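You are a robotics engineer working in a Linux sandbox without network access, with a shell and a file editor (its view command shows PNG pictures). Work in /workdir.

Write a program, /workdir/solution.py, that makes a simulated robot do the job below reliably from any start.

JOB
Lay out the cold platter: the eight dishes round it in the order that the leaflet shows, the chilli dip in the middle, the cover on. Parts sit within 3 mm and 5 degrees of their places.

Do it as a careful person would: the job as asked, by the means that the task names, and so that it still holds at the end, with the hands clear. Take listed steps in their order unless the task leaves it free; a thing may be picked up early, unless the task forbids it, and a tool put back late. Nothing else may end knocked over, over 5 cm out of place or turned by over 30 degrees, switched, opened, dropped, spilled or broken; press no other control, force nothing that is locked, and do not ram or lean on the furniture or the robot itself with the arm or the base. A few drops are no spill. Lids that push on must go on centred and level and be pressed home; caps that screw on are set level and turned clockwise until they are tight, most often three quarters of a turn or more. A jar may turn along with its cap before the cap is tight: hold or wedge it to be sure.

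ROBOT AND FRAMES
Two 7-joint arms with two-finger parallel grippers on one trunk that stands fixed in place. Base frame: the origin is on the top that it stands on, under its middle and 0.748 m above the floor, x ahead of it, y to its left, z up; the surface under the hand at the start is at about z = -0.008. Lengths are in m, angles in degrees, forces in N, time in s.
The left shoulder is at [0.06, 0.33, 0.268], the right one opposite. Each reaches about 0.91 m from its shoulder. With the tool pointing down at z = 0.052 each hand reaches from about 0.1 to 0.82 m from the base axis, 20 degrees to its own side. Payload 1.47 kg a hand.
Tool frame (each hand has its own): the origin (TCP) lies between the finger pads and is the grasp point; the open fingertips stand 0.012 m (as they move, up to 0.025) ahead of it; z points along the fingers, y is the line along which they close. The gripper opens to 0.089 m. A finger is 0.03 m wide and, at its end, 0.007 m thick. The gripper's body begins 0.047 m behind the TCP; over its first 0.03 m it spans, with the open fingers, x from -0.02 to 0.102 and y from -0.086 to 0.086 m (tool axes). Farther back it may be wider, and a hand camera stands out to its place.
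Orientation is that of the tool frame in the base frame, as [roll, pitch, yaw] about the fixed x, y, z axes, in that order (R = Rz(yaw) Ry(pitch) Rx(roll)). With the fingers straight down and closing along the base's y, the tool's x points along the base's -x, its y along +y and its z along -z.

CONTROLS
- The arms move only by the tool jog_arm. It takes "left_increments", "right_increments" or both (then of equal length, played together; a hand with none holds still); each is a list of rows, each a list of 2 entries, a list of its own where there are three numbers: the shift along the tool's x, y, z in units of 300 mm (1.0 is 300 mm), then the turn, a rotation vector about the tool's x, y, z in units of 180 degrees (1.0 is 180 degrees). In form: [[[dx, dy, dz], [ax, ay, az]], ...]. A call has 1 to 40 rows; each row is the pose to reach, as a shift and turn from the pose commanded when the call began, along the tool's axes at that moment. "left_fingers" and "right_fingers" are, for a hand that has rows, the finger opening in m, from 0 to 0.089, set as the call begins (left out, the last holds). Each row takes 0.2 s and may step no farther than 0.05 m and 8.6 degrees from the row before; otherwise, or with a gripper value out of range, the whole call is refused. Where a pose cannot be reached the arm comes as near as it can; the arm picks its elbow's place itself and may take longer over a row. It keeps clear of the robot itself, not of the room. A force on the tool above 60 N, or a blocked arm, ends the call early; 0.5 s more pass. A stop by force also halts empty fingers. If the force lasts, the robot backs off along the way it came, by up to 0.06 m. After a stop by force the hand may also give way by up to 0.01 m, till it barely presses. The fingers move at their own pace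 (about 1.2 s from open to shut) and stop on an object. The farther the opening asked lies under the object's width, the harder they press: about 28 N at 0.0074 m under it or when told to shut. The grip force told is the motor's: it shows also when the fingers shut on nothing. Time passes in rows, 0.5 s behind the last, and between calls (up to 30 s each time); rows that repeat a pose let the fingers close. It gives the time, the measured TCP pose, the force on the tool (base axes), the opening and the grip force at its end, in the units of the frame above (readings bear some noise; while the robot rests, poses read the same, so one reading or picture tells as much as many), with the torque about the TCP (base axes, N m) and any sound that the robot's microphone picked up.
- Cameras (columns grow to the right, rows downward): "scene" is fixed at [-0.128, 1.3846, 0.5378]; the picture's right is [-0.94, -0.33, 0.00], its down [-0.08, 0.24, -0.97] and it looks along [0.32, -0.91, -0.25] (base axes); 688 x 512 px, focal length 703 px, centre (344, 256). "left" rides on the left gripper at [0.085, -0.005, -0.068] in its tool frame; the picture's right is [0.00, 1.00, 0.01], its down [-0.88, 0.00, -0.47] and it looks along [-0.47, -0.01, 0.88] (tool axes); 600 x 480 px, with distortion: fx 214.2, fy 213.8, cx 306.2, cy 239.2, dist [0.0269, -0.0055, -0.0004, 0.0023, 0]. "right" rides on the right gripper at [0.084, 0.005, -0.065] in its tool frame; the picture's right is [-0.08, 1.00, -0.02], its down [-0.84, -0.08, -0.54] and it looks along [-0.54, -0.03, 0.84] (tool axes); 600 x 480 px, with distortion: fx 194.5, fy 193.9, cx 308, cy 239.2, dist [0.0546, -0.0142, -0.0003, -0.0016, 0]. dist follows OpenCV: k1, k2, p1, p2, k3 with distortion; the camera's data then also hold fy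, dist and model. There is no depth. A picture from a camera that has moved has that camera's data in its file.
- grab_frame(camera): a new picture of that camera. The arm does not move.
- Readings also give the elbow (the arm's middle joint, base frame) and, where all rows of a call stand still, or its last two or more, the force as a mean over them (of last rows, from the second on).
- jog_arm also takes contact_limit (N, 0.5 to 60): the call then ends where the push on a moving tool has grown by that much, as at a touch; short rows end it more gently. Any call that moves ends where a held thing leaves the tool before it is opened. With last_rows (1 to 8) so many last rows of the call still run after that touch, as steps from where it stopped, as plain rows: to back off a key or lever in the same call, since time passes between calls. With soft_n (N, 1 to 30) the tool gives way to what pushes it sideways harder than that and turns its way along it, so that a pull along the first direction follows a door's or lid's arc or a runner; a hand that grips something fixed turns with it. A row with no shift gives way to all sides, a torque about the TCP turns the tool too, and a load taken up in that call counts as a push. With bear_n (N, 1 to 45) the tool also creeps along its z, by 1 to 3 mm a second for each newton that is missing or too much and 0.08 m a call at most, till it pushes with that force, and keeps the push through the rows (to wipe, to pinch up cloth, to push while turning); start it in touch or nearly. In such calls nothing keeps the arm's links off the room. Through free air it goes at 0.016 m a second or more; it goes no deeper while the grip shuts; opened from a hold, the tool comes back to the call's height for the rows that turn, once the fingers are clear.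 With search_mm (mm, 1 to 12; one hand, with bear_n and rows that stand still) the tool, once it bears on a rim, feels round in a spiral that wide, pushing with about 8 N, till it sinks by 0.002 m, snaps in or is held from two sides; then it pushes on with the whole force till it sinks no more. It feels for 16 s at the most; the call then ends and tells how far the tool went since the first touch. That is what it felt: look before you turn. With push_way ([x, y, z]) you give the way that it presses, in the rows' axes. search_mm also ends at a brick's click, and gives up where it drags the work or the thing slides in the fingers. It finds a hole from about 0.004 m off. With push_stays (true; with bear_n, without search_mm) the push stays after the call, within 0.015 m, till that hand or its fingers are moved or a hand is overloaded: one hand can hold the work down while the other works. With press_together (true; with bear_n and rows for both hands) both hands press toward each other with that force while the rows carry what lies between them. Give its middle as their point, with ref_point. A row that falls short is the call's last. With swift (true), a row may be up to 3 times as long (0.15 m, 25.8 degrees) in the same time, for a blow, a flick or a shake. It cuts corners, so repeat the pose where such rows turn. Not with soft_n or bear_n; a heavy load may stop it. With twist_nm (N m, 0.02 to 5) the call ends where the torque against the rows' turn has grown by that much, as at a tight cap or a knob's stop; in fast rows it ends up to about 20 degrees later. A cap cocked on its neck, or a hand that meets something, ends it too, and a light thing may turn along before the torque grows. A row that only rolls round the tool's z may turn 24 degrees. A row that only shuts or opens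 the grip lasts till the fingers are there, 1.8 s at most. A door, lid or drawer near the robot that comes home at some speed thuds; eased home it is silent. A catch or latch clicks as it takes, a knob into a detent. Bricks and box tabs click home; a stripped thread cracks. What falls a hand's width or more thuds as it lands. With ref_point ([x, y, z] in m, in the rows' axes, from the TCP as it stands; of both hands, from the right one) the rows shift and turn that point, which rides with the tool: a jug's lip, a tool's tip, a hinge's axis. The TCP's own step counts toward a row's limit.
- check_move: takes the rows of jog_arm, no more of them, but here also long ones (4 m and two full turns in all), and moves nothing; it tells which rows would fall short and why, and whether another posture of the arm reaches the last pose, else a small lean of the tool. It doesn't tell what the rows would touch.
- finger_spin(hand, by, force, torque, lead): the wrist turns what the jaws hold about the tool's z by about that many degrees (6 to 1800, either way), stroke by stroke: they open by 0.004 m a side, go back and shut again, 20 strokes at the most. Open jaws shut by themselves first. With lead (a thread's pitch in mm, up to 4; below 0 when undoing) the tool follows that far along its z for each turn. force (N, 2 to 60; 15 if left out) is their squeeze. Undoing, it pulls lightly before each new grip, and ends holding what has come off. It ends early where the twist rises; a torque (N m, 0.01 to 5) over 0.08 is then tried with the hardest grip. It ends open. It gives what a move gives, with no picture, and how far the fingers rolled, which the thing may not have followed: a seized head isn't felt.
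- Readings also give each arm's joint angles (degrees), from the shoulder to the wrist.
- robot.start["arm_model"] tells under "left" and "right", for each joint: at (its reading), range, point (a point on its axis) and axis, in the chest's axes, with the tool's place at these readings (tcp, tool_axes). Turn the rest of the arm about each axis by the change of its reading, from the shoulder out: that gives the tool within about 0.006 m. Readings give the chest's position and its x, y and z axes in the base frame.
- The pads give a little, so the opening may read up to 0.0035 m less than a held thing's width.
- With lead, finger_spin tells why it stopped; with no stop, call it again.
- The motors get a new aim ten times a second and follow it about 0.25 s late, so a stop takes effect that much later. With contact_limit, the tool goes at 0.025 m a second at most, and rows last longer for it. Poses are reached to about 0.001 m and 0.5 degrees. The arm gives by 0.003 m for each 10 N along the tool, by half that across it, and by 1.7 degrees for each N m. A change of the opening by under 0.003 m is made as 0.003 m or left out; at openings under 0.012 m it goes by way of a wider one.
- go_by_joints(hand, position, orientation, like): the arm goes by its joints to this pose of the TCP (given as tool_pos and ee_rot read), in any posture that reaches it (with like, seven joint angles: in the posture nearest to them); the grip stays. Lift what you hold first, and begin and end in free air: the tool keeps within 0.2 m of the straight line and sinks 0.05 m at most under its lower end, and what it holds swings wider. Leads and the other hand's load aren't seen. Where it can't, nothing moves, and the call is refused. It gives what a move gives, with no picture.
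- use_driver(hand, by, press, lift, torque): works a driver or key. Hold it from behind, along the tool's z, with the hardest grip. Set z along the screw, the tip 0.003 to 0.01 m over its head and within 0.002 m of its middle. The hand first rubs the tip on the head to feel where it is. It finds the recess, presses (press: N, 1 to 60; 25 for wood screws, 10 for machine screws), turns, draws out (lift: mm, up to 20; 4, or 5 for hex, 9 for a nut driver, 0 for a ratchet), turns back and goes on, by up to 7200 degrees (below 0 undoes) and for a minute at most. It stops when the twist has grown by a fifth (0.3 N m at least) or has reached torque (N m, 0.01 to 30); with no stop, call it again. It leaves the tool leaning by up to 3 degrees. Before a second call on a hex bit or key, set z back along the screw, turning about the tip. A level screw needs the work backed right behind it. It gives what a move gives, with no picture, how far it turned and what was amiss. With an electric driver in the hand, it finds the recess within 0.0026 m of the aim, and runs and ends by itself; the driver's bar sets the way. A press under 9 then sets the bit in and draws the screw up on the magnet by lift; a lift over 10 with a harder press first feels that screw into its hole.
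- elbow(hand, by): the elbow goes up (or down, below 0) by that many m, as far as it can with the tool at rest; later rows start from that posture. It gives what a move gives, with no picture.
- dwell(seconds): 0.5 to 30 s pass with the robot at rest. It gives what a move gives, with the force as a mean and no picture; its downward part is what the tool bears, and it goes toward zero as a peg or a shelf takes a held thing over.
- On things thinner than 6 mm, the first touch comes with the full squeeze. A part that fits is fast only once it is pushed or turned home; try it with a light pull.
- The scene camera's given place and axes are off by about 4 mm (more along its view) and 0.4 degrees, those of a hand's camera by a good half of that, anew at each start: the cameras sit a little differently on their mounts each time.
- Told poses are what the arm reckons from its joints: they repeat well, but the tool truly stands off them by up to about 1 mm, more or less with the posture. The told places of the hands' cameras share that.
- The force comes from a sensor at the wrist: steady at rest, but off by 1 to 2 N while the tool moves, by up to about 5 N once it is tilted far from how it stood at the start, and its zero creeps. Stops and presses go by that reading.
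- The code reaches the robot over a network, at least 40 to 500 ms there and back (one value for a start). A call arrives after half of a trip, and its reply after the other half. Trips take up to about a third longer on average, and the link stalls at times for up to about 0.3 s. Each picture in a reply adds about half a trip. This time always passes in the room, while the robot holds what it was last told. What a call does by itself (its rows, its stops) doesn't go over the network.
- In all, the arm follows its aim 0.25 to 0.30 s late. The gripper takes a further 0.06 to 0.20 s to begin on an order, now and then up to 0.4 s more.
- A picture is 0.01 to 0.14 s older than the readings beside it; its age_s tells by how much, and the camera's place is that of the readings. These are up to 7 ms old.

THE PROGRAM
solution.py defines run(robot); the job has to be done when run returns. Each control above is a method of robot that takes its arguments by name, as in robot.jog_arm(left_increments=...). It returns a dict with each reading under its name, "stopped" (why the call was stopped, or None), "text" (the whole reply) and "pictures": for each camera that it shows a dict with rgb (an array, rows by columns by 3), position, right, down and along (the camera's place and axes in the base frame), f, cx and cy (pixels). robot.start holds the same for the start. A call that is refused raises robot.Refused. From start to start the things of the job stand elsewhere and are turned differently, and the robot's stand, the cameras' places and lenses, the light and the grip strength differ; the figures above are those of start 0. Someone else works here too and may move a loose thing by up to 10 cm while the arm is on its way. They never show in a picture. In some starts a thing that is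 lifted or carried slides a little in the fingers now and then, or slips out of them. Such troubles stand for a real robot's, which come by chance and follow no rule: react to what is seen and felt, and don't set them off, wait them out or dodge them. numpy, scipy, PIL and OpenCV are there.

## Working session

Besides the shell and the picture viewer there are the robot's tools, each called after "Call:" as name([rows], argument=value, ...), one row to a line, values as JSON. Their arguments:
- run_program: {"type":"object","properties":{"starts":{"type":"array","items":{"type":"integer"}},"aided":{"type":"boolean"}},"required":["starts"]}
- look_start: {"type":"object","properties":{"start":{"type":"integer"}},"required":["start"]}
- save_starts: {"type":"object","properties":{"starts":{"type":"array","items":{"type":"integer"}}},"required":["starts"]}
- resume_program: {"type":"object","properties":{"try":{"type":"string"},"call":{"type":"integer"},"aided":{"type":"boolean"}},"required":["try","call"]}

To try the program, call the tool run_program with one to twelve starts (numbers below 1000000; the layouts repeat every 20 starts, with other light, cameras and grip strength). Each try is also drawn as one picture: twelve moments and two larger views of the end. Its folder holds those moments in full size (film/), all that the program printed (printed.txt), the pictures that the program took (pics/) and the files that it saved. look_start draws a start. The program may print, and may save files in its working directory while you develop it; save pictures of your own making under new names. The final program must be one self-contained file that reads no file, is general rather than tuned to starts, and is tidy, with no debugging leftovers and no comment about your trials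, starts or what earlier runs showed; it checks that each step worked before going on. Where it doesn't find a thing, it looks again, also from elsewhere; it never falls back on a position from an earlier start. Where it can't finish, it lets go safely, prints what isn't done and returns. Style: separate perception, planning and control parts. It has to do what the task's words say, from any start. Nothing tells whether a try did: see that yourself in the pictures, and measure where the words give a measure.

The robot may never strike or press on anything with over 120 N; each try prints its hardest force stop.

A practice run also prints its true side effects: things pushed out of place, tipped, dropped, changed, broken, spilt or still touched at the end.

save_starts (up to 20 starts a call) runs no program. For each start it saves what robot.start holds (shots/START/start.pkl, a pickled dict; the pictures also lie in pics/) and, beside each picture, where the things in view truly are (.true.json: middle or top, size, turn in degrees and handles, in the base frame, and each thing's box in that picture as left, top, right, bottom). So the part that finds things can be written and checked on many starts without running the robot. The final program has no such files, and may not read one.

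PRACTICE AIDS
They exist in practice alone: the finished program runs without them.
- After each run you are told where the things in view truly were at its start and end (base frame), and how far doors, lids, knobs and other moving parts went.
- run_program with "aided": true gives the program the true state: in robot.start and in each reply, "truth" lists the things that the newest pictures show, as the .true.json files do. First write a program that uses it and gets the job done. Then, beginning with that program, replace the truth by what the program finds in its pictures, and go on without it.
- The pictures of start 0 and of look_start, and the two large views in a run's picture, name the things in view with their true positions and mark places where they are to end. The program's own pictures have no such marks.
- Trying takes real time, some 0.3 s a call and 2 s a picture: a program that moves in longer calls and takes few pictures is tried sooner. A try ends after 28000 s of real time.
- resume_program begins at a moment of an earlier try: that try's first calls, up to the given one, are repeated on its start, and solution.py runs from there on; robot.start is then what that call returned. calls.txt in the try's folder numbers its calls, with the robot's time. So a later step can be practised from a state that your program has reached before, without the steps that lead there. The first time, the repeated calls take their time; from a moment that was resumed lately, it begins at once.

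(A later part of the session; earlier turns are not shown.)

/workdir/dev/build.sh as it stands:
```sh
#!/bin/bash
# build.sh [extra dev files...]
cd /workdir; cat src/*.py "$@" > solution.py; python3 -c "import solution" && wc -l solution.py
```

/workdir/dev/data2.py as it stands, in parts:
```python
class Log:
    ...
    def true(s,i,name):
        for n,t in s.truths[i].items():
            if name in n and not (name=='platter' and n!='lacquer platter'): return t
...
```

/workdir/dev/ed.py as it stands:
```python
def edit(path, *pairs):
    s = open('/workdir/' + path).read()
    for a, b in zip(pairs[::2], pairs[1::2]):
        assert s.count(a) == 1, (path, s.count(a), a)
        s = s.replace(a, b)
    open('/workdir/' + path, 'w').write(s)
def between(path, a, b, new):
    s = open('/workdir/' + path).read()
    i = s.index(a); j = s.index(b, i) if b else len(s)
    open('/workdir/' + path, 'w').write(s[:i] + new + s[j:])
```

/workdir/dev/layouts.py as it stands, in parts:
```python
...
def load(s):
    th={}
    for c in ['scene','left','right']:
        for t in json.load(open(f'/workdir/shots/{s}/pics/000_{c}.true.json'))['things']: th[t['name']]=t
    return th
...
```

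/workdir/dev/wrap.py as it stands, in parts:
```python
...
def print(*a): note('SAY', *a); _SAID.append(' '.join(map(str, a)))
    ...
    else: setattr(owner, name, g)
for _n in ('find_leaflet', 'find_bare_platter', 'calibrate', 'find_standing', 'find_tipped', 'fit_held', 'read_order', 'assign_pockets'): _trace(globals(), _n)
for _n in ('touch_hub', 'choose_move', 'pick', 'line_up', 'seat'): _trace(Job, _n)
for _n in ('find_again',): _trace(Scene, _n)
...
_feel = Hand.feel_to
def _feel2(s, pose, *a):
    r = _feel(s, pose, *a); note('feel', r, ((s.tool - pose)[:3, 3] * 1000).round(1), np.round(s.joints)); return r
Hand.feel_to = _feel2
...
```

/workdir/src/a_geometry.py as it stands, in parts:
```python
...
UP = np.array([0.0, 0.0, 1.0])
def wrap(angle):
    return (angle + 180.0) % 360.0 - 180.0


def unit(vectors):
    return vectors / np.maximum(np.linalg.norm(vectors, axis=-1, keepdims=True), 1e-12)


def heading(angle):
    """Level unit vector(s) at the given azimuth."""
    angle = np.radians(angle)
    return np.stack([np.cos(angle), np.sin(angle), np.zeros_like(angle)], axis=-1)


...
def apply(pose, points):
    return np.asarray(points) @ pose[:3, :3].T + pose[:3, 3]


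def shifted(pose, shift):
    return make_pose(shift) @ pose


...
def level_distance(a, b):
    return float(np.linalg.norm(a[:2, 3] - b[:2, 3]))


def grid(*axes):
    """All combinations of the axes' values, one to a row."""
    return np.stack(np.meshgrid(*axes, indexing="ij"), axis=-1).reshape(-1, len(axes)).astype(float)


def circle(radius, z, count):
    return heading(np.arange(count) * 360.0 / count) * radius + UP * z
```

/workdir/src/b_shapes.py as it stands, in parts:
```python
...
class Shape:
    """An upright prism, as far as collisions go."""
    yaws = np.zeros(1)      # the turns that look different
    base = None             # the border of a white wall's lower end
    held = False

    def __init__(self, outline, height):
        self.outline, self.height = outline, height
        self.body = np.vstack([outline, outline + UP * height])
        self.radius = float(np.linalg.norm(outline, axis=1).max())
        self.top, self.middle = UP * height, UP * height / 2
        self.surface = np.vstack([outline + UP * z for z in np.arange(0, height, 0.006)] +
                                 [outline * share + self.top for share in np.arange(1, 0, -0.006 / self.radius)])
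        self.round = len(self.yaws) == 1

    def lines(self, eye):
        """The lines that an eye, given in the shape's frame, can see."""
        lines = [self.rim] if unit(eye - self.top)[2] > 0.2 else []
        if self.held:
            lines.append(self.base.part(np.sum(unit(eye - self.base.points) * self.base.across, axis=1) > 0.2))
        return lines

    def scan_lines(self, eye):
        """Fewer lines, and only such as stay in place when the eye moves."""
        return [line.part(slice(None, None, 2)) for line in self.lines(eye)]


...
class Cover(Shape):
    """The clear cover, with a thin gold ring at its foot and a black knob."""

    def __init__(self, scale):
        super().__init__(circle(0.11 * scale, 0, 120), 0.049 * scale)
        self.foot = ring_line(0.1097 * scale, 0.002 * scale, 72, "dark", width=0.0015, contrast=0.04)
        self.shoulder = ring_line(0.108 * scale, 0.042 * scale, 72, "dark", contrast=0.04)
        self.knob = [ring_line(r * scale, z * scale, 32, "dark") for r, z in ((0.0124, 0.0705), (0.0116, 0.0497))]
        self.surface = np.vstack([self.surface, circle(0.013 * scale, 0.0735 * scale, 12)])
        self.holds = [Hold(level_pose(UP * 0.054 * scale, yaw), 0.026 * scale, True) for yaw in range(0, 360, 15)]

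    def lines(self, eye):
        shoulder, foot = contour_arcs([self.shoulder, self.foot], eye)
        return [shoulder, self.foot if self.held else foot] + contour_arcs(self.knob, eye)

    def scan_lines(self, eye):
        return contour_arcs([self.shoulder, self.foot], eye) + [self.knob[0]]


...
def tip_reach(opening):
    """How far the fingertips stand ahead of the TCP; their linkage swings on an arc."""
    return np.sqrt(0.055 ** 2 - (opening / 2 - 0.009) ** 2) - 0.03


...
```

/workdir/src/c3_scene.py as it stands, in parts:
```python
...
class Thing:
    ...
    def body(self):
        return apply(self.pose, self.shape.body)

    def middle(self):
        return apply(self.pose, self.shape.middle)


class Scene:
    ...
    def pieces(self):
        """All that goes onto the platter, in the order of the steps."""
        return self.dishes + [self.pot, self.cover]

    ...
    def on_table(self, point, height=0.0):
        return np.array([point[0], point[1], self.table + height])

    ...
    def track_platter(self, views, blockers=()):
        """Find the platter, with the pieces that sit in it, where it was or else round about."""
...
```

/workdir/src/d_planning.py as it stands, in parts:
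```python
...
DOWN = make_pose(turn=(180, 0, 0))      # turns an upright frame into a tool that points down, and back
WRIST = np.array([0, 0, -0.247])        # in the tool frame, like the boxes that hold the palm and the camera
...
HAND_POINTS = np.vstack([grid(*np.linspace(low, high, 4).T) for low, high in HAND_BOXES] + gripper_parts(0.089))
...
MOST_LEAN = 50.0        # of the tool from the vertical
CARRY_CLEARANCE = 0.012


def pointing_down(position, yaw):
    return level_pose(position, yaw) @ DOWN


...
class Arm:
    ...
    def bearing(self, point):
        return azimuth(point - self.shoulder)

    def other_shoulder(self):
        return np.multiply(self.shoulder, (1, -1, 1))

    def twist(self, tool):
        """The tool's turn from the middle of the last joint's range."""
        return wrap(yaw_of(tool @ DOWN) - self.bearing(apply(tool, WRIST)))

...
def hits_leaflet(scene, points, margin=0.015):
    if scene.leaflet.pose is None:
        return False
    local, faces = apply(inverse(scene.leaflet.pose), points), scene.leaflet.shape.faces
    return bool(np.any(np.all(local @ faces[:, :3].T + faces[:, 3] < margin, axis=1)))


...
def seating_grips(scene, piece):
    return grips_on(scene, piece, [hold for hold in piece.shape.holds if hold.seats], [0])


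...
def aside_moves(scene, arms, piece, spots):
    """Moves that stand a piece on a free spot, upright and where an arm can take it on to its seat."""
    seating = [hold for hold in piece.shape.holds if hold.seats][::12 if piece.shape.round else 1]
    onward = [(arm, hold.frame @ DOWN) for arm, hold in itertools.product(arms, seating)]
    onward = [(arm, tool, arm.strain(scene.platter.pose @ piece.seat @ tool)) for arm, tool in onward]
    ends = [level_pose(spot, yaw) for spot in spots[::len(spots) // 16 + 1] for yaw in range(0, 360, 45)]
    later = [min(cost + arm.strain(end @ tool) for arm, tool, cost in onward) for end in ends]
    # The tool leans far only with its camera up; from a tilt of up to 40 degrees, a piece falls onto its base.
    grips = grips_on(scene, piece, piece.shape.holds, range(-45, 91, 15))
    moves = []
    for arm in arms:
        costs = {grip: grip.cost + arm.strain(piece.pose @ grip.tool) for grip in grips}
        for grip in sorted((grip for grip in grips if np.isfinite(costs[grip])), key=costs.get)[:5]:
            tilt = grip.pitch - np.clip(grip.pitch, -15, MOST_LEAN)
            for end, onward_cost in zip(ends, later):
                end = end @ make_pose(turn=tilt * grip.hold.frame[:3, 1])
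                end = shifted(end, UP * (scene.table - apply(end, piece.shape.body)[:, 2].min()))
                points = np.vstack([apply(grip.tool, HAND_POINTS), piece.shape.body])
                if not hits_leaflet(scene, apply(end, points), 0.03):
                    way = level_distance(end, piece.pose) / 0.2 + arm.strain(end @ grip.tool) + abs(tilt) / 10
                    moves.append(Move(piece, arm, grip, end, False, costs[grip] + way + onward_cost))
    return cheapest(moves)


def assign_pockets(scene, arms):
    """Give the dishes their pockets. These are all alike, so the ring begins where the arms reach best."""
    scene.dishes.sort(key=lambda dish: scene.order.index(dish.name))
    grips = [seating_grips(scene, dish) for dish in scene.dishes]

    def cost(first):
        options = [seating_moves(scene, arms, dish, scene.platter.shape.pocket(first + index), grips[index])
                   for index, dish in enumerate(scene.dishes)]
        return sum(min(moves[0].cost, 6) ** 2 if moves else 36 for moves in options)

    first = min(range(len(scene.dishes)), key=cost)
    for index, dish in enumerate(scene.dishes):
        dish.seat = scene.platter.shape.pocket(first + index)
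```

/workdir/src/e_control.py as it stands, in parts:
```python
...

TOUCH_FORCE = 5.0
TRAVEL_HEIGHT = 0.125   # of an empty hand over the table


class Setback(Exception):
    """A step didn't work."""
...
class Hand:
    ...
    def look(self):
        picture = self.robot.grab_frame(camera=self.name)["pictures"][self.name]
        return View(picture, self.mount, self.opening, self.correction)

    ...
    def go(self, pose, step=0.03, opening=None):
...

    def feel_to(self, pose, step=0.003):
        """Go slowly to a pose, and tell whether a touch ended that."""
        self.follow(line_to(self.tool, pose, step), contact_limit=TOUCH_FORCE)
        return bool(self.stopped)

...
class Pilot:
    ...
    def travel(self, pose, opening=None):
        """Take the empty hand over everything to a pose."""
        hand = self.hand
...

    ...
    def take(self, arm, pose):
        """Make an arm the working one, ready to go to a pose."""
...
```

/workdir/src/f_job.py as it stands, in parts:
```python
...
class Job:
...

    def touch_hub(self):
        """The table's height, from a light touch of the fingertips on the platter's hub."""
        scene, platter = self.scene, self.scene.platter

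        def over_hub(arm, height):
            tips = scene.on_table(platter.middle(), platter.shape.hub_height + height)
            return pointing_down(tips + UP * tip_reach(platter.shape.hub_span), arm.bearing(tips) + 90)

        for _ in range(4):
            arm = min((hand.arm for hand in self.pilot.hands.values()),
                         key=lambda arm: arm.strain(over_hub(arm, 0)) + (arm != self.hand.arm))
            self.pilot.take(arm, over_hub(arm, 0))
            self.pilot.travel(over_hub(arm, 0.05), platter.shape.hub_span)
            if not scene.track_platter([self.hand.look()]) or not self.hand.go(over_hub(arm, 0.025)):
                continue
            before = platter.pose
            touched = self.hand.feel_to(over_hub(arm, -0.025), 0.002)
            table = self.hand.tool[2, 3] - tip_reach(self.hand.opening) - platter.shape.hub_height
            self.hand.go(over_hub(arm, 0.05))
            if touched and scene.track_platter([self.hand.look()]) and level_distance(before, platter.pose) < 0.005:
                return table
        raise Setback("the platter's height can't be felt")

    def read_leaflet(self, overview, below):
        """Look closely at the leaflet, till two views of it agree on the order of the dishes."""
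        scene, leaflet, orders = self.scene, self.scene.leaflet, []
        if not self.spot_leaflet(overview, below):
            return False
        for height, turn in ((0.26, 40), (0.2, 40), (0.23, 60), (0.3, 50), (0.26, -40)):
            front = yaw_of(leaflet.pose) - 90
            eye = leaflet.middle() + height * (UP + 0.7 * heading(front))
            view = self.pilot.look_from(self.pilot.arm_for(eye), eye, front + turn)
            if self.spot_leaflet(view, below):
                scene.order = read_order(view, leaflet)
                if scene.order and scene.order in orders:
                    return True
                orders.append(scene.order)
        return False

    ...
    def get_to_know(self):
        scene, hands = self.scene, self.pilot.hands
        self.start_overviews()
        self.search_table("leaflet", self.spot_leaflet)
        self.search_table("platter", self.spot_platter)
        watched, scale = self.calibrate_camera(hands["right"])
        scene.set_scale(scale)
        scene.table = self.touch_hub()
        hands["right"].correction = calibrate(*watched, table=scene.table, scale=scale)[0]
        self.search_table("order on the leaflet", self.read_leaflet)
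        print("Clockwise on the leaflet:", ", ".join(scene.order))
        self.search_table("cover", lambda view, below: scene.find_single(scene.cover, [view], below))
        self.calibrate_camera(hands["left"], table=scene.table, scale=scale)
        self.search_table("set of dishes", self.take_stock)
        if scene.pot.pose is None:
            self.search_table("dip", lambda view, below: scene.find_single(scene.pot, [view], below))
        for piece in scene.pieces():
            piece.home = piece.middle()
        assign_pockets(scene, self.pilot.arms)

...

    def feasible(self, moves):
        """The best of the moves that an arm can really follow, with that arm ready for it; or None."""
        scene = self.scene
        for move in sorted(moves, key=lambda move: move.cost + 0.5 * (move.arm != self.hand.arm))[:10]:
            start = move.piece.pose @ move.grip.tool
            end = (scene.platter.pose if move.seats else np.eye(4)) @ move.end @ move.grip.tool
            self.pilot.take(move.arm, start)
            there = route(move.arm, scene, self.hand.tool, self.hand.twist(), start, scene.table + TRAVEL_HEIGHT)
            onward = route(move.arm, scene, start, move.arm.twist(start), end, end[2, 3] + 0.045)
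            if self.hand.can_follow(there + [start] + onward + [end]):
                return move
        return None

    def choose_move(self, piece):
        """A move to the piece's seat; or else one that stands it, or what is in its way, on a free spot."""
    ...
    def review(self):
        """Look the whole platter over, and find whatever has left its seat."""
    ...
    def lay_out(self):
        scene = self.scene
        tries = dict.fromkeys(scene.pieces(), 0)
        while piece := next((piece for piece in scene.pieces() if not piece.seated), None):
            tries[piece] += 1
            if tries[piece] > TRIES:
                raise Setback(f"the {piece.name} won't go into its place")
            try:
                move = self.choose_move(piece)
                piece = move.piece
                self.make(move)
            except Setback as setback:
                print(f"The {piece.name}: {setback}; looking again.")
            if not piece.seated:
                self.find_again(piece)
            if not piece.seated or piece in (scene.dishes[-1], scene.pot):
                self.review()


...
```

Call:
run_program(starts=[12], aided=true)

```text
start 12: the program ran to its end; ended at 80 s after 468 calls; force stops 0; side effects: none; picture: runs/011_start12/film.png
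truly, at the start (base frame, m): lacquer platter middle [0.305, -0.284, 0.005], turned -71.0 degrees; roast pork dish middle [0.455, 0.125, 0.013], turned -118.0 degrees; cucumber dish middle [0.266, -0.065, 0.013], turned -130.0 degrees; tofu dish middle [0.376, 0.112, 0.013], turned -60.0 degrees; carrot dish middle [0.275, 0.056, 0.013], turned -34.0 degrees; black fungus dish middle [0.442, -0.003, 0.013], turned 169.0 degrees; pickled radish dish middle [0.444, -0.082, 0.013], turned -134.0 degrees; peanut dish middle [0.351, -0.055, 0.013], turned -30.0 degrees; red cabbage dish middle [0.303, 0.135, 0.013], turned 14.0 degrees; chilli dip pot middle [0.373, 0.024, 0.017], turned 55.0 degrees; platter cover middle [0.209, -0.622, 0.032], turned -147.0 degrees; brown tray middle [0.364, 0.025, 0.001], turned -97.0 degrees; cold platter leaflet middle [0.552, -0.521, 0.127], turned -98.0 degrees
truly, at the end (base frame, m): lacquer platter middle [0.305, -0.284, 0.005], turned -71.0 degrees; roast pork dish middle [0.455, 0.125, 0.013], turned -118.0 degrees; cucumber dish middle [0.266, -0.065, 0.013], turned -130.0 degrees; tofu dish middle [0.376, 0.112, 0.013], turned -60.0 degrees; carrot dish middle [0.275, 0.056, 0.013], turned -34.0 degrees; black fungus dish middle [0.442, -0.003, 0.013], turned 169.0 degrees; pickled radish dish middle [0.444, -0.082, 0.013], turned -134.0 degrees; peanut dish middle [0.351, -0.055, 0.013], turned -30.0 degrees; red cabbage dish middle [0.303, 0.135, 0.013], turned 14.0 degrees; chilli dip pot middle [0.373, 0.024, 0.017], turned 55.0 degrees; platter cover middle [0.209, -0.622, 0.032], turned -147.0 degrees; brown tray middle [0.364, 0.025, 0.001], turned -97.0 degrees
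```

```bash
cd /workdir && head -30 runs/011_start12/reach.txt; tail -n +31 runs/011_start12/reach.txt | sed -E 's/[-0-9.]+/N/g' | cut -c1-330 | sort | uniq -c | sort -rn | head -8
```

```text
R side 1 pitch 0 dy -22: XXX... XXX...
R side 1 pitch 0 dy 0: XXX... XXX...
R side 1 pitch 0 dy 22: XXX... XXX...
R side 1 pitch -15 dy -22: X..... X.....
R side 1 pitch -15 dy 0: XXX... XXX...
R side 1 pitch -15 dy 22: XXXXXX XXXXXX
R side 1 pitch 15 dy -22: XXXXXX XXXXXX
R side 1 pitch 15 dy 0: XXX... XXX...
R side 1 pitch 15 dy 22: XX.... XX....
R side -1 pitch 0 dy -22: XXX.X. XXXXX.
R side -1 pitch 0 dy 0: XXX.X. XXXXX.
R side -1 pitch 0 dy 22: XXX... XXXXX.
R side -1 pitch -15 dy -22: XXXXXX XXXXXX
R side -1 pitch -15 dy 0: XXX... XXXX..
R side -1 pitch -15 dy 22: X..... XX....
R side -1 pitch 15 dy -22: XX.... X.....
R side -1 pitch 15 dy 0: XXXX.. XXXX..
R side -1 pitch 15 dy 22: XXXXXX XXXXXX
L side 1 pitch 0 dy -22: XXXXX XXXXX XXXXX XXXX. twist 144
L side 1 pitch 0 dy 22: XXXXX XXXX. XXXX. XXXX. twist -172
L side 1 pitch -15 dy -22: XXXXX XXXXX XXXXX X.... twist 141
L side 1 pitch -15 dy 22: XXXXX XXXXX XXXXX XXXXX twist -171
L side 1 pitch 15 dy -22: XXXXX XXXXX XXXXX XXXXX twist 147
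L side 1 pitch 15 dy 22: XXXXX XXXXX XX... XX... twist -172
L side -1 pitch 0 dy -22: XXXXX XXXX. XXXX. XXXX. twist -36
L side -1 pitch 0 dy 22: XXXXX XXXX. XXXX. XXXX. twist 8
L side -1 pitch -15 dy -22: XXXXX XXXXX XXXXX XXXXX twist -33
L side -1 pitch -15 dy 22: XXXXX XXXXX XXX.. XX... twist 8
L side -1 pitch 15 dy -22: XXXXX XXXX. XX... X.... twist -39
L side -1 pitch 15 dy 22: XXXXX XXXXX XXXXX XXXXX twist 9
     28    left hand would fall short: row N, N, N (row N: the arm would meet the other arm; short by N m and N degrees; no clear posture reaches the last pose from here; it does with the tool turned by [N, N, N] degrees about the base axes)
     25    right hand would fall short: row N (row N: joint N, N at its end (N is at the shoulder); short by N m and N degrees; another posture of the arm reaches the last pose)
     19    right hand would fall short: row N, N (row N: the arm would meet the robot's body; short by N m and N degrees; no clear posture reaches the last pose from here; it does with the tool turned by [N, N, N] degrees about the base axes)
     19    right hand would fall short: row N (row N: the arm would meet the robot's body; short by N m and N degrees; another posture of the arm reaches the last pose)
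     17    right hand would fall short: row N, N (row N: the arm would meet the robot's body; short by N m and N degrees; no clear posture reaches the last pose from here)
     15    left hand would fall short: row N, N, N, N (row N: the arm would meet the other arm; short by N m and N degrees; no clear posture reaches the last pose from here; it does with the tool turned by [N, N, N] degrees about the base axes)
     14    left hand would fall short: row N, N, N, N, N, N, N (row N: the arm would meet the other arm; short by N m and N degrees; no clear posture reaches the last pose from here)
     14    left hand would fall short: row N, N (row N: the arm would meet the other arm; short by N m and N degrees; no clear posture reaches the last pose from here; it does with the tool turned by [N, N, N] degrees about the base axes)
```

```bash
cd /workdir && cat dev/ed.py && python3 - <<'E'
import sys; sys.path.insert(0,'dev')
from ed import edit, between
p='src/d_planning.py'
between(p,'''        wrist = apply(tool, WRIST)
        radius, other_base''','''        return float(np.sum(np.maximum(excesses''','''        wrist = apply(tool, WRIST)
        radius = self.radius(wrist)
        nearest_base = min(radius, np.hypot(*(wrist - self.other_shoulder())[:2]))
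        if nearest_base < 0.185 or radius > 0.71:
            return np.inf
        own_base = np.linalg.norm((apply(tool, HAND_POINTS) - self.shoulder)[:, :2], axis=1).min()
        excesses = ((abs(self.twist(tool)) - 110) / 35, (0.225 - nearest_base) / 0.012, (radius - 0.67) / 0.03,
                    (0.09 - own_base) / 0.006)
''')
E
sed -n 50,66p src/d_planning.py; python3 -c "
import json,glob
for f in glob.glob('/workdir/shots/12/pics/*scene.true.json'):
    j=json.load(open(f)); j=j['things'] if isinstance(j,dict) else j
    for t in j: print(t['name'],t['size'])"
```

```text
def edit(path, *pairs):
    s = open('/workdir/' + path).read()
    for a, b in zip(pairs[::2], pairs[1::2]):
        assert s.count(a) == 1, (path, s.count(a), a)
        s = s.replace(a, b)
    open('/workdir/' + path, 'w').write(s)
def between(path, a, b, new):
    s = open('/workdir/' + path).read()
    i = s.index(a); j = s.index(b, i) if b else len(s)
    open('/workdir/' + path, 'w').write(s[:i] + new + s[j:])
        """How awkward a tool pose is; infinite if it is out of reach."""
        wrist = apply(tool, WRIST)
        radius = self.radius(wrist)
        nearest_base = min(radius, np.hypot(*(wrist - self.other_shoulder())[:2]))
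        if nearest_base < 0.185 or radius > 0.71:
            return np.inf
        own_base = np.linalg.norm((apply(tool, HAND_POINTS) - self.shoulder)[:, :2], axis=1).min()
        excesses = ((abs(self.twist(tool)) - 110) / 35, (0.225 - nearest_base) / 0.012, (radius - 0.67) / 0.03,
                    (0.09 - own_base) / 0.006)
        return float(np.sum(np.maximum(excesses, 0))) + abs(self.twist(tool)) / 1000


def hits_leaflet(scene, points, margin=0.015):
    if scene.leaflet.pose is None:
        return False
    local, faces = apply(inverse(scene.leaflet.pose), points), scene.leaflet.shape.faces
    return bool(np.any(np.all(local @ faces[:, :3].T + faces[:, 3] < margin, axis=1)))
lacquer platter [0.23, 0.23, 0.021]
roast pork dish [0.074, 0.06, 0.03]
cucumber dish [0.074, 0.06, 0.03]
tofu dish [0.074, 0.06, 0.03]
carrot dish [0.074, 0.06, 0.03]
black fungus dish [0.074, 0.06, 0.03]
pickled radish dish [0.074, 0.06, 0.03]
peanut dish [0.074, 0.06, 0.03]
red cabbage dish [0.074, 0.06, 0.03]
chilli dip pot [0.059, 0.059, 0.037]
platter cover [0.225, 0.225, 0.075]
brown tray [0.307, 0.273, 0.013]
cold platter leaflet [0.42, 0.193, 0.265]
```

```bash
cd /workdir && python3 - <<'E'
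import sys; sys.path.insert(0,'dev')
from ed import edit, between
p='src/d_planning.py'
edit(p,'''[hold for hold in piece.shape.holds if hold.seats], [0])
''','''[hold for hold in piece.shape.holds if hold.seats], piece.shape.seating_pitches)


def seating_tools(shape):
    """A few tool poses, in a piece's frame, that stand for all the ways of seating it."""
    return [hold.frame @ DOWN for hold in shape.holds if hold.seats][::12 if shape.round else 1]
''',
'''    seating = [hold for hold in piece.shape.holds if hold.seats][::12 if piece.shape.round else 1]
    onward = [(arm, hold.frame @ DOWN) for arm, hold in itertools.product(arms, seating)]
    onward = [(arm, tool, arm.strain(scene.platter.pose @ piece.seat @ tool)) for arm, tool in onward]
''','''    onward = [(arm, tool, arm.strain(scene.platter.pose @ piece.seat @ tool))
              for arm, tool in itertools.product(arms, seating_tools(piece.shape))]
''',
'''def assign_pockets(''','''def pocket_strain(scene, arms, platter):
    """How awkward the worst of the empty pockets is, with the platter at a pose."""
    def strain(dish):
        tools = [platter @ dish.seat @ tool for tool in seating_tools(dish.shape)]
        return min((arm.strain(tool) for arm, tool in itertools.product(arms, tools)
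                    if not hits_leaflet(scene, apply(tool, HAND_POINTS), 0)), default=np.inf)

    return max((strain(dish) for dish in scene.dishes if not dish.seated), default=0)


def platter_shift(scene, arms):
    """A short slide that brings the platter's empty pockets into reach; None if none is needed or helps."""
    platter = scene.platter
    if pocket_strain(scene, arms, platter.pose) < MOST_STRAIN:
        return None
    # The tray reaches a little beyond the places where the dishes stood at first.
    others = np.vstack([piece.body() for piece in scene.pieces() if not piece.seated] +
                       [dish.home + circle(dish.shape.radius + 0.025, 0, 24) for dish in scene.dishes])

    def cost(shift):
        pose, length = shifted(platter.pose, shift), np.linalg.norm(shift)
        strain = pocket_strain(scene, arms, pose)
        if strain > MOST_STRAIN - 0.5 or hits_leaflet(scene, apply(pose, platter.shape.body), 0.005):
            return np.inf
        gap = np.linalg.norm((others - pose[:3, 3])[:, :2], axis=1).min() - platter.shape.radius
        return strain + length / 0.02 + 2 * (length > 0.045) + max(0.015 - gap, 0) / 0.005

    shift = min((length * heading(way) for length, way in grid(np.arange(0.02, 0.105, 0.01), range(0, 360, 15))),
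                key=cost)
    return shift if np.isfinite(cost(shift)) else None


def assign_pockets(''',
'''CARRY_CLEARANCE = 0.012
''','''MOST_STRAIN = 2.5       # at which an arm is still sure to reach a pose
CARRY_CLEARANCE = 0.012
''')
p='src/b_shapes.py'
edit(p,'''    held = False
''','''    seating_pitches = (0,)  # how the tool may lean while it seats the piece
    held = False
''',
'''black knob."""

''','''black knob."""
    seating_pitches = (0, -15, 15)

''')
p='src/e_control.py'
edit(p,'''    def feel_to(self, pose, step=0.003):''','''    def feel_to(self, pose, step=0.003, force=TOUCH_FORCE):''','contact_limit=TOUCH_FORCE','contact_limit=force',
'''TOUCH_FORCE = 5.0
''','''TOUCH_FORCE = 5.0
SLIDING_FORCE = 12.0    # more than the platter needs on a free table
''')
p='src/f_job.py'
between(p,'    def touch_hub(self):','    def read_leaflet','''    def touch_platter(self, opening, height):
        """Lower the fingertips on the platter's middle, onto a part of about that height. Tell whether they touched."""
        scene = self.scene

        def above(arm, gap):
            tips = scene.on_table(scene.platter.middle(), height + gap)
            return pointing_down(tips + UP * tip_reach(opening), arm.bearing(tips) + 90)

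        arm = min(self.pilot.arms, key=lambda arm: arm.strain(above(arm, 0)) + (arm != self.hand.arm))
        self.pilot.take(arm, above(arm, 0))
        return (self.pilot.travel(above(arm, 0.05), opening) and scene.track_platter([self.hand.look()])
                and self.hand.go(above(arm, 0.035)) and self.hand.feel_to(above(arm, -0.025), 0.002))

    def feel_table(self):
        """The table's height, from a light touch on the platter's hub."""
        scene, platter = self.scene, self.scene.platter
        for _ in range(4):
            touched = self.touch_platter(platter.shape.hub_span, platter.shape.hub_height)
            before = platter.pose
            table = self.hand.tool[2, 3] - tip_reach(self.hand.opening) - platter.shape.hub_height
            self.hand.go(shifted(self.hand.tool, 0.05 * UP))
            if scene.track_platter([self.hand.look()]) and touched and level_distance(before, platter.pose) < 0.005:
                return table
        raise Setback("the platter's height can't be felt")

''')
edit(p,'self.touch_hub()','self.feel_table()',
'''    def feasible(self, moves):''','''    def bring_platter_in_reach(self):
        """Where the hands can't reach an empty pocket, slide the platter a little, by the hollow in its middle."""
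        scene, floor = self.scene, self.scene.platter.shape.centre_seat[2, 3]
        for _ in range(3):
            if platter_shift(scene, self.pilot.arms) is None:
                return
            touched, hand = self.touch_platter(0.02, floor), self.hand
            in_hollow = touched and hand.tool[2, 3] - tip_reach(hand.opening) < scene.table + floor + 0.003
            shift = platter_shift(scene, self.pilot.arms)
            if in_hollow and shift is not None:
                start = shifted(hand.tool, 0.002 * UP)
                hand.go(start)
                hand.feel_to(shifted(start, shift + 0.003 * unit(shift)), force=SLIDING_FORCE)
            hand.go(shifted(hand.tool, 0.05 * UP), 0.012)
            self.review()

    def feasible(self, moves):''',
'''            try:
                move = self.choose_move(piece)
''','''            try:
                self.bring_platter_in_reach()
                move = self.choose_move(piece)
''')
edit('dev/wrap.py',"'touch_hub'","'feel_table'","'assign_pockets')","'assign_pockets', 'platter_shift')")
E
dev/build.sh dev/wrap.py
```

```text
1846 solution.py
```

Call:
run_program(starts=[112], aided=true)

```text
start 112: the program ran to its end; ended at 156 s after 76 calls; force stops 0; side effects: the hand isn't clear of cp case; picture: runs/012_start112/film.png
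truly, at the start (base frame, m): lacquer platter middle [0.305, -0.284, 0.005], turned -71.0 degrees; roast pork dish middle [0.455, 0.125, 0.013], turned -118.0 degrees; cucumber dish middle [0.266, -0.065, 0.013], turned -130.0 degrees; tofu dish middle [0.376, 0.112, 0.013], turned -60.0 degrees; carrot dish middle [0.275, 0.056, 0.013], turned -34.0 degrees; black fungus dish middle [0.442, -0.003, 0.013], turned 169.0 degrees; pickled radish dish middle [0.444, -0.082, 0.013], turned -134.0 degrees; peanut dish middle [0.351, -0.055, 0.013], turned -30.0 degrees; red cabbage dish middle [0.303, 0.135, 0.013], turned 14.0 degrees; chilli dip pot middle [0.373, 0.024, 0.017], turned 55.0 degrees; platter cover middle [0.209, -0.622, 0.032], turned -147.0 degrees; brown tray middle [0.364, 0.025, 0.001], turned -97.0 degrees; cold platter leaflet middle [0.552, -0.521, 0.127], turned -98.0 degrees
truly, at the end (base frame, m): lacquer platter middle [0.305, -0.284, 0.005], turned -71.0 degrees; cucumber dish middle [0.266, -0.065, 0.013], turned -130.0 degrees; tofu dish middle [0.376, 0.112, 0.013], turned -60.0 degrees; carrot dish middle [0.275, 0.056, 0.013], turned -34.0 degrees; pickled radish dish middle [0.444, -0.082, 0.013], turned -134.0 degrees; red cabbage dish middle [0.303, 0.135, 0.013], turned 14.0 degrees; platter cover middle [0.209, -0.622, 0.032], turned -147.0 degrees; brown tray middle [0.364, 0.025, 0.001], turned -97.0 degrees; cold platter leaflet middle [0.552, -0.521, 0.127], turned -98.0 degrees
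Traceback (most recent call last):
  File "solution.py", line 1838, in run
    try: _run(_R)
         ~~~~^^^^
  File "solution.py", line 1737, in run
    job.lay_out()
    ~~~~~~~~~~~^^
  File "solution.py", line 1721, in lay_out
    self.bring_platter_in_reach()
    ~~~~~~~~~~~~~~~~~~~~~~~~~~~^^
  File "solution.py", line 1563, in bring_platter_in_reach
    hand.feel_to(shifted(start, shift + 0.003 * unit(shift)), force=SLIDING_FORCE)
    ~~~~~~~~~~~~^^^^^^^^^^^^^^^^^^^^^^^^^^^^^^^^^^^^^^^^^^^^^^^^^^^^^^^^^^^^^^^^^^
TypeError: _feel2() got an unexpected keyword argument 'force'

FAIL [362.3 165.    8.6] clock 156 calls 76 cpu 19
```

```bash
cd /workdir && sed -i 's/def _feel2(s, pose, \*a):/def _feel2(s, pose, *a, **k):/; s/r = _feel(s, pose, \*a);/r = _feel(s, pose, *a, **k);/' dev/wrap.py && dev/build.sh dev/wrap.py
```

```text
1846 solution.py
```

Call:
run_program(starts=[112,102,104,106], aided=true)

```text
start 112: the program ran to its end; ended at 550 s after 303 calls; force stops 0; side effects: none; picture: runs/013_start112/film.png
truly, at the start (base frame, m): lacquer platter middle [0.305, -0.284, 0.005], turned -71.0 degrees; roast pork dish middle [0.455, 0.125, 0.013], turned -118.0 degrees; cucumber dish middle [0.266, -0.065, 0.013], turned -130.0 degrees; tofu dish middle [0.376, 0.112, 0.013], turned -60.0 degrees; carrot dish middle [0.275, 0.056, 0.013], turned -34.0 degrees; black fungus dish middle [0.442, -0.003, 0.013], turned 169.0 degrees; pickled radish dish middle [0.444, -0.082, 0.013], turned -134.0 degrees; peanut dish middle [0.351, -0.055, 0.013], turned -30.0 degrees; red cabbage dish middle [0.303, 0.135, 0.013], turned 14.0 degrees; chilli dip pot middle [0.373, 0.024, 0.017], turned 55.0 degrees; platter cover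 middle [0.209, -0.622, 0.032], turned -147.0 degrees; brown tray middle [0.364, 0.025, 0.001], turned -97.0 degrees; cold platter leaflet middle [0.552, -0.521, 0.127], turned -98.0 degrees
truly, at the end (base frame, m): lacquer platter middle [0.333, -0.277, 0.005], turned -71.0 degrees; roast pork dish middle [0.308, -0.208, 0.018], turned 19.0 degrees; cucumber dish middle [0.365, -0.21, 0.018], turned -26.0 degrees; tofu dish middle [0.403, -0.253, 0.018], turned -71.0 degrees; carrot dish middle [0.4, -0.308, 0.018], turned -116.0 degrees; black fungus dish middle [0.357, -0.347, 0.018], turned -160.0 degrees; pickled radish dish middle [0.301, -0.343, 0.018], turned 154.0 degrees; peanut dish middle [0.262, -0.301, 0.018], turned 109.0 degrees; red cabbage dish middle [0.266, -0.244, 0.018], turned 65.0 degrees; chilli dip pot middle [0.332, -0.276, 0.021], turned 29.0 degrees; platter cover middle [0.333, -0.278, 0.04], turned -60.0 degrees
OK [1.5 1.  0.4] clock 550 calls 303 cpu 36 cover: it slipped out of the fingers|platter is laid out and covered.

start 102: the program ran to its end; ended at 522 s after 251 calls; force stops 0; side effects: none; picture: runs/013_start102/film.png
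truly, at the start (base frame, m): lacquer platter middle [0.344, -0.104, 0.007], turned 152.0 degrees; roast pork dish middle [0.441, 0.34, 0.015], turned -108.0 degrees; cucumber dish middle [0.447, 0.122, 0.015], turned -136.0 degrees; tofu dish middle [0.297, 0.226, 0.015], turned 127.0 degrees; carrot dish middle [0.353, 0.344, 0.015], turned -119.0 degrees; black fungus dish middle [0.27, 0.3, 0.015], turned 82.0 degrees; pickled radish dish middle [0.294, 0.121, 0.015], turned 51.0 degrees; peanut dish middle [0.365, 0.114, 0.015], turned -19.0 degrees; red cabbage dish middle [0.443, 0.228, 0.015], turned -25.0 degrees; chilli dip pot middle [0.37, 0.237, 0.018], turned -96.0 degrees; platter cover middle [0.392, -0.476, 0.032], turned -30.0 degrees; brown tray middle [0.361, 0.227, 0.004], turned -90.0 degrees
truly, at the end (base frame, m): lacquer platter middle [0.344, -0.105, 0.007], turned 152.0 degrees; roast pork dish middle [0.405, -0.137, 0.019], turned -118.0 degrees; cucumber dish middle [0.365, -0.17, 0.019], turned -162.0 degrees; tofu dish middle [0.313, -0.165, 0.019], turned 152.0 degrees; carrot dish middle [0.28, -0.125, 0.019], turned 107.0 degrees; black fungus dish middle [0.285, -0.073, 0.019], turned 62.0 degrees; pickled radish dish middle [0.325, -0.039, 0.019], turned 17.0 degrees; peanut dish middle [0.377, -0.044, 0.019], turned -28.0 degrees; red cabbage dish middle [0.41, -0.085, 0.019], turned -73.0 degrees; chilli dip pot middle [0.345, -0.105, 0.022], turned -139.0 degrees; platter cover middle [0.344, -0.105, 0.039], turned 18.0 degrees
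OK [1.7 1.  0.1] clock 522 calls 251 cpu 27 cover: it isn't where it was|platter is laid out and covered.

start 104: the program ran to its end; ended at 396 s after 249 calls; force stops 0; side effects: none; picture: runs/013_start104/film.png
truly, at the start (base frame, m): lacquer platter middle [0.371, -0.09, 0.009], turned -99.0 degrees; roast pork dish middle [0.476, 0.144, 0.017], turned 113.0 degrees; cucumber dish middle [0.348, 0.359, 0.017], turned 67.0 degrees; tofu dish middle [0.504, 0.33, 0.017], turned -152.0 degrees; carrot dish middle [0.321, 0.266, 0.017], turned 68.0 degrees; black fungus dish middle [0.312, 0.166, 0.017], turned 74.0 degrees; pickled radish dish middle [0.393, 0.145, 0.017], turned -78.0 degrees; peanut dish middle [0.426, 0.344, 0.017], turned -65.0 degrees; red cabbage dish middle [0.494, 0.239, 0.017], turned -21.0 degrees; chilli dip pot middle [0.417, 0.235, 0.021], turned 155.0 degrees; platter cover middle [0.27, -0.428, 0.036], turned -127.0 degrees; brown tray middle [0.411, 0.249, 0.004], turned -100.0 degrees; cold platter leaflet middle [0.581, -0.357, 0.131], turned -103.0 degrees
truly, at the end (base frame, m): lacquer platter middle [0.371, -0.09, 0.009], turned -99.0 degrees; roast pork dish middle [0.36, -0.165, 0.022], turned 171.0 degrees; cucumber dish middle [0.311, -0.135, 0.022], turned 126.0 degrees; tofu dish middle [0.297, -0.079, 0.022], turned 81.0 degrees; carrot dish middle [0.327, -0.029, 0.022], turned 36.0 degrees; black fungus dish middle [0.383, -0.017, 0.022], turned -9.0 degrees; pickled radish dish middle [0.431, -0.047, 0.022], turned -54.0 degrees; peanut dish middle [0.445, -0.103, 0.022], turned -99.0 degrees; red cabbage dish middle [0.414, -0.151, 0.022], turned -144.0 degrees;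 chilli dip pot middle [0.371, -0.091, 0.025], turned 132.0 degrees; platter cover middle [0.371, -0.091, 0.044], turned -61.0 degrees
OK [1.6 0.  0.3] clock 396 calls 249 cpu 24 platter is laid out and covered.

start 106: the program ran to its end; ended at 486 s after 283 calls; force stops 0; side effects: none; picture: runs/013_start106/film.png
truly, at the start (base frame, m): lacquer platter middle [0.379, -0.168, 0.01], turned 1.0 degrees; roast pork dish middle [0.385, 0.253, 0.019], turned -4.0 degrees; cucumber dish middle [0.204, 0.289, 0.019], turned 118.0 degrees; tofu dish middle [0.293, 0.306, 0.019], turned -165.0 degrees; carrot dish middle [0.228, 0.206, 0.019], turned 17.0 degrees; black fungus dish middle [0.242, 0.118, 0.019], turned -91.0 degrees; pickled radish dish middle [0.383, 0.333, 0.019], turned 22.0 degrees; peanut dish middle [0.406, 0.146, 0.019], turned -124.0 degrees; red cabbage dish middle [0.328, 0.125, 0.019], turned -45.0 degrees; chilli dip pot middle [0.311, 0.221, 0.022], turned 179.0 degrees; platter cover middle [0.421, -0.511, 0.038], turned -45.0 degrees; cold platter leaflet middle [0.631, -0.171, 0.132], turned -78.0 degrees; brown tray middle [0.311, 0.221, 0.005], turned -79.0 degrees
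truly, at the end (base frame, m): lacquer platter middle [0.379, -0.168, 0.01], turned 1.0 degrees; roast pork dish middle [0.435, -0.221, 0.023], turned -134.0 degrees; cucumber dish middle [0.381, -0.246, 0.023], turned -179.0 degrees; tofu dish middle [0.326, -0.225, 0.023], turned 136.0 degrees; carrot dish middle [0.302, -0.17, 0.023], turned 91.0 degrees; black fungus dish middle [0.323, -0.115, 0.023], turned 46.0 degrees; pickled radish dish middle [0.378, -0.091, 0.023], turned 2.0 degrees; peanut dish middle [0.433, -0.113, 0.023], turned -43.0 degrees; red cabbage dish middle [0.457, -0.168, 0.023], turned -89.0 degrees; chilli dip pot middle [0.38, -0.169, 0.027], turned 164.0 degrees; platter cover middle [0.38, -0.168, 0.047], turned 31.0 degrees
OK [1.7 1.  0. ] clock 486 calls 283 cpu 27 platter is laid out and covered.
```

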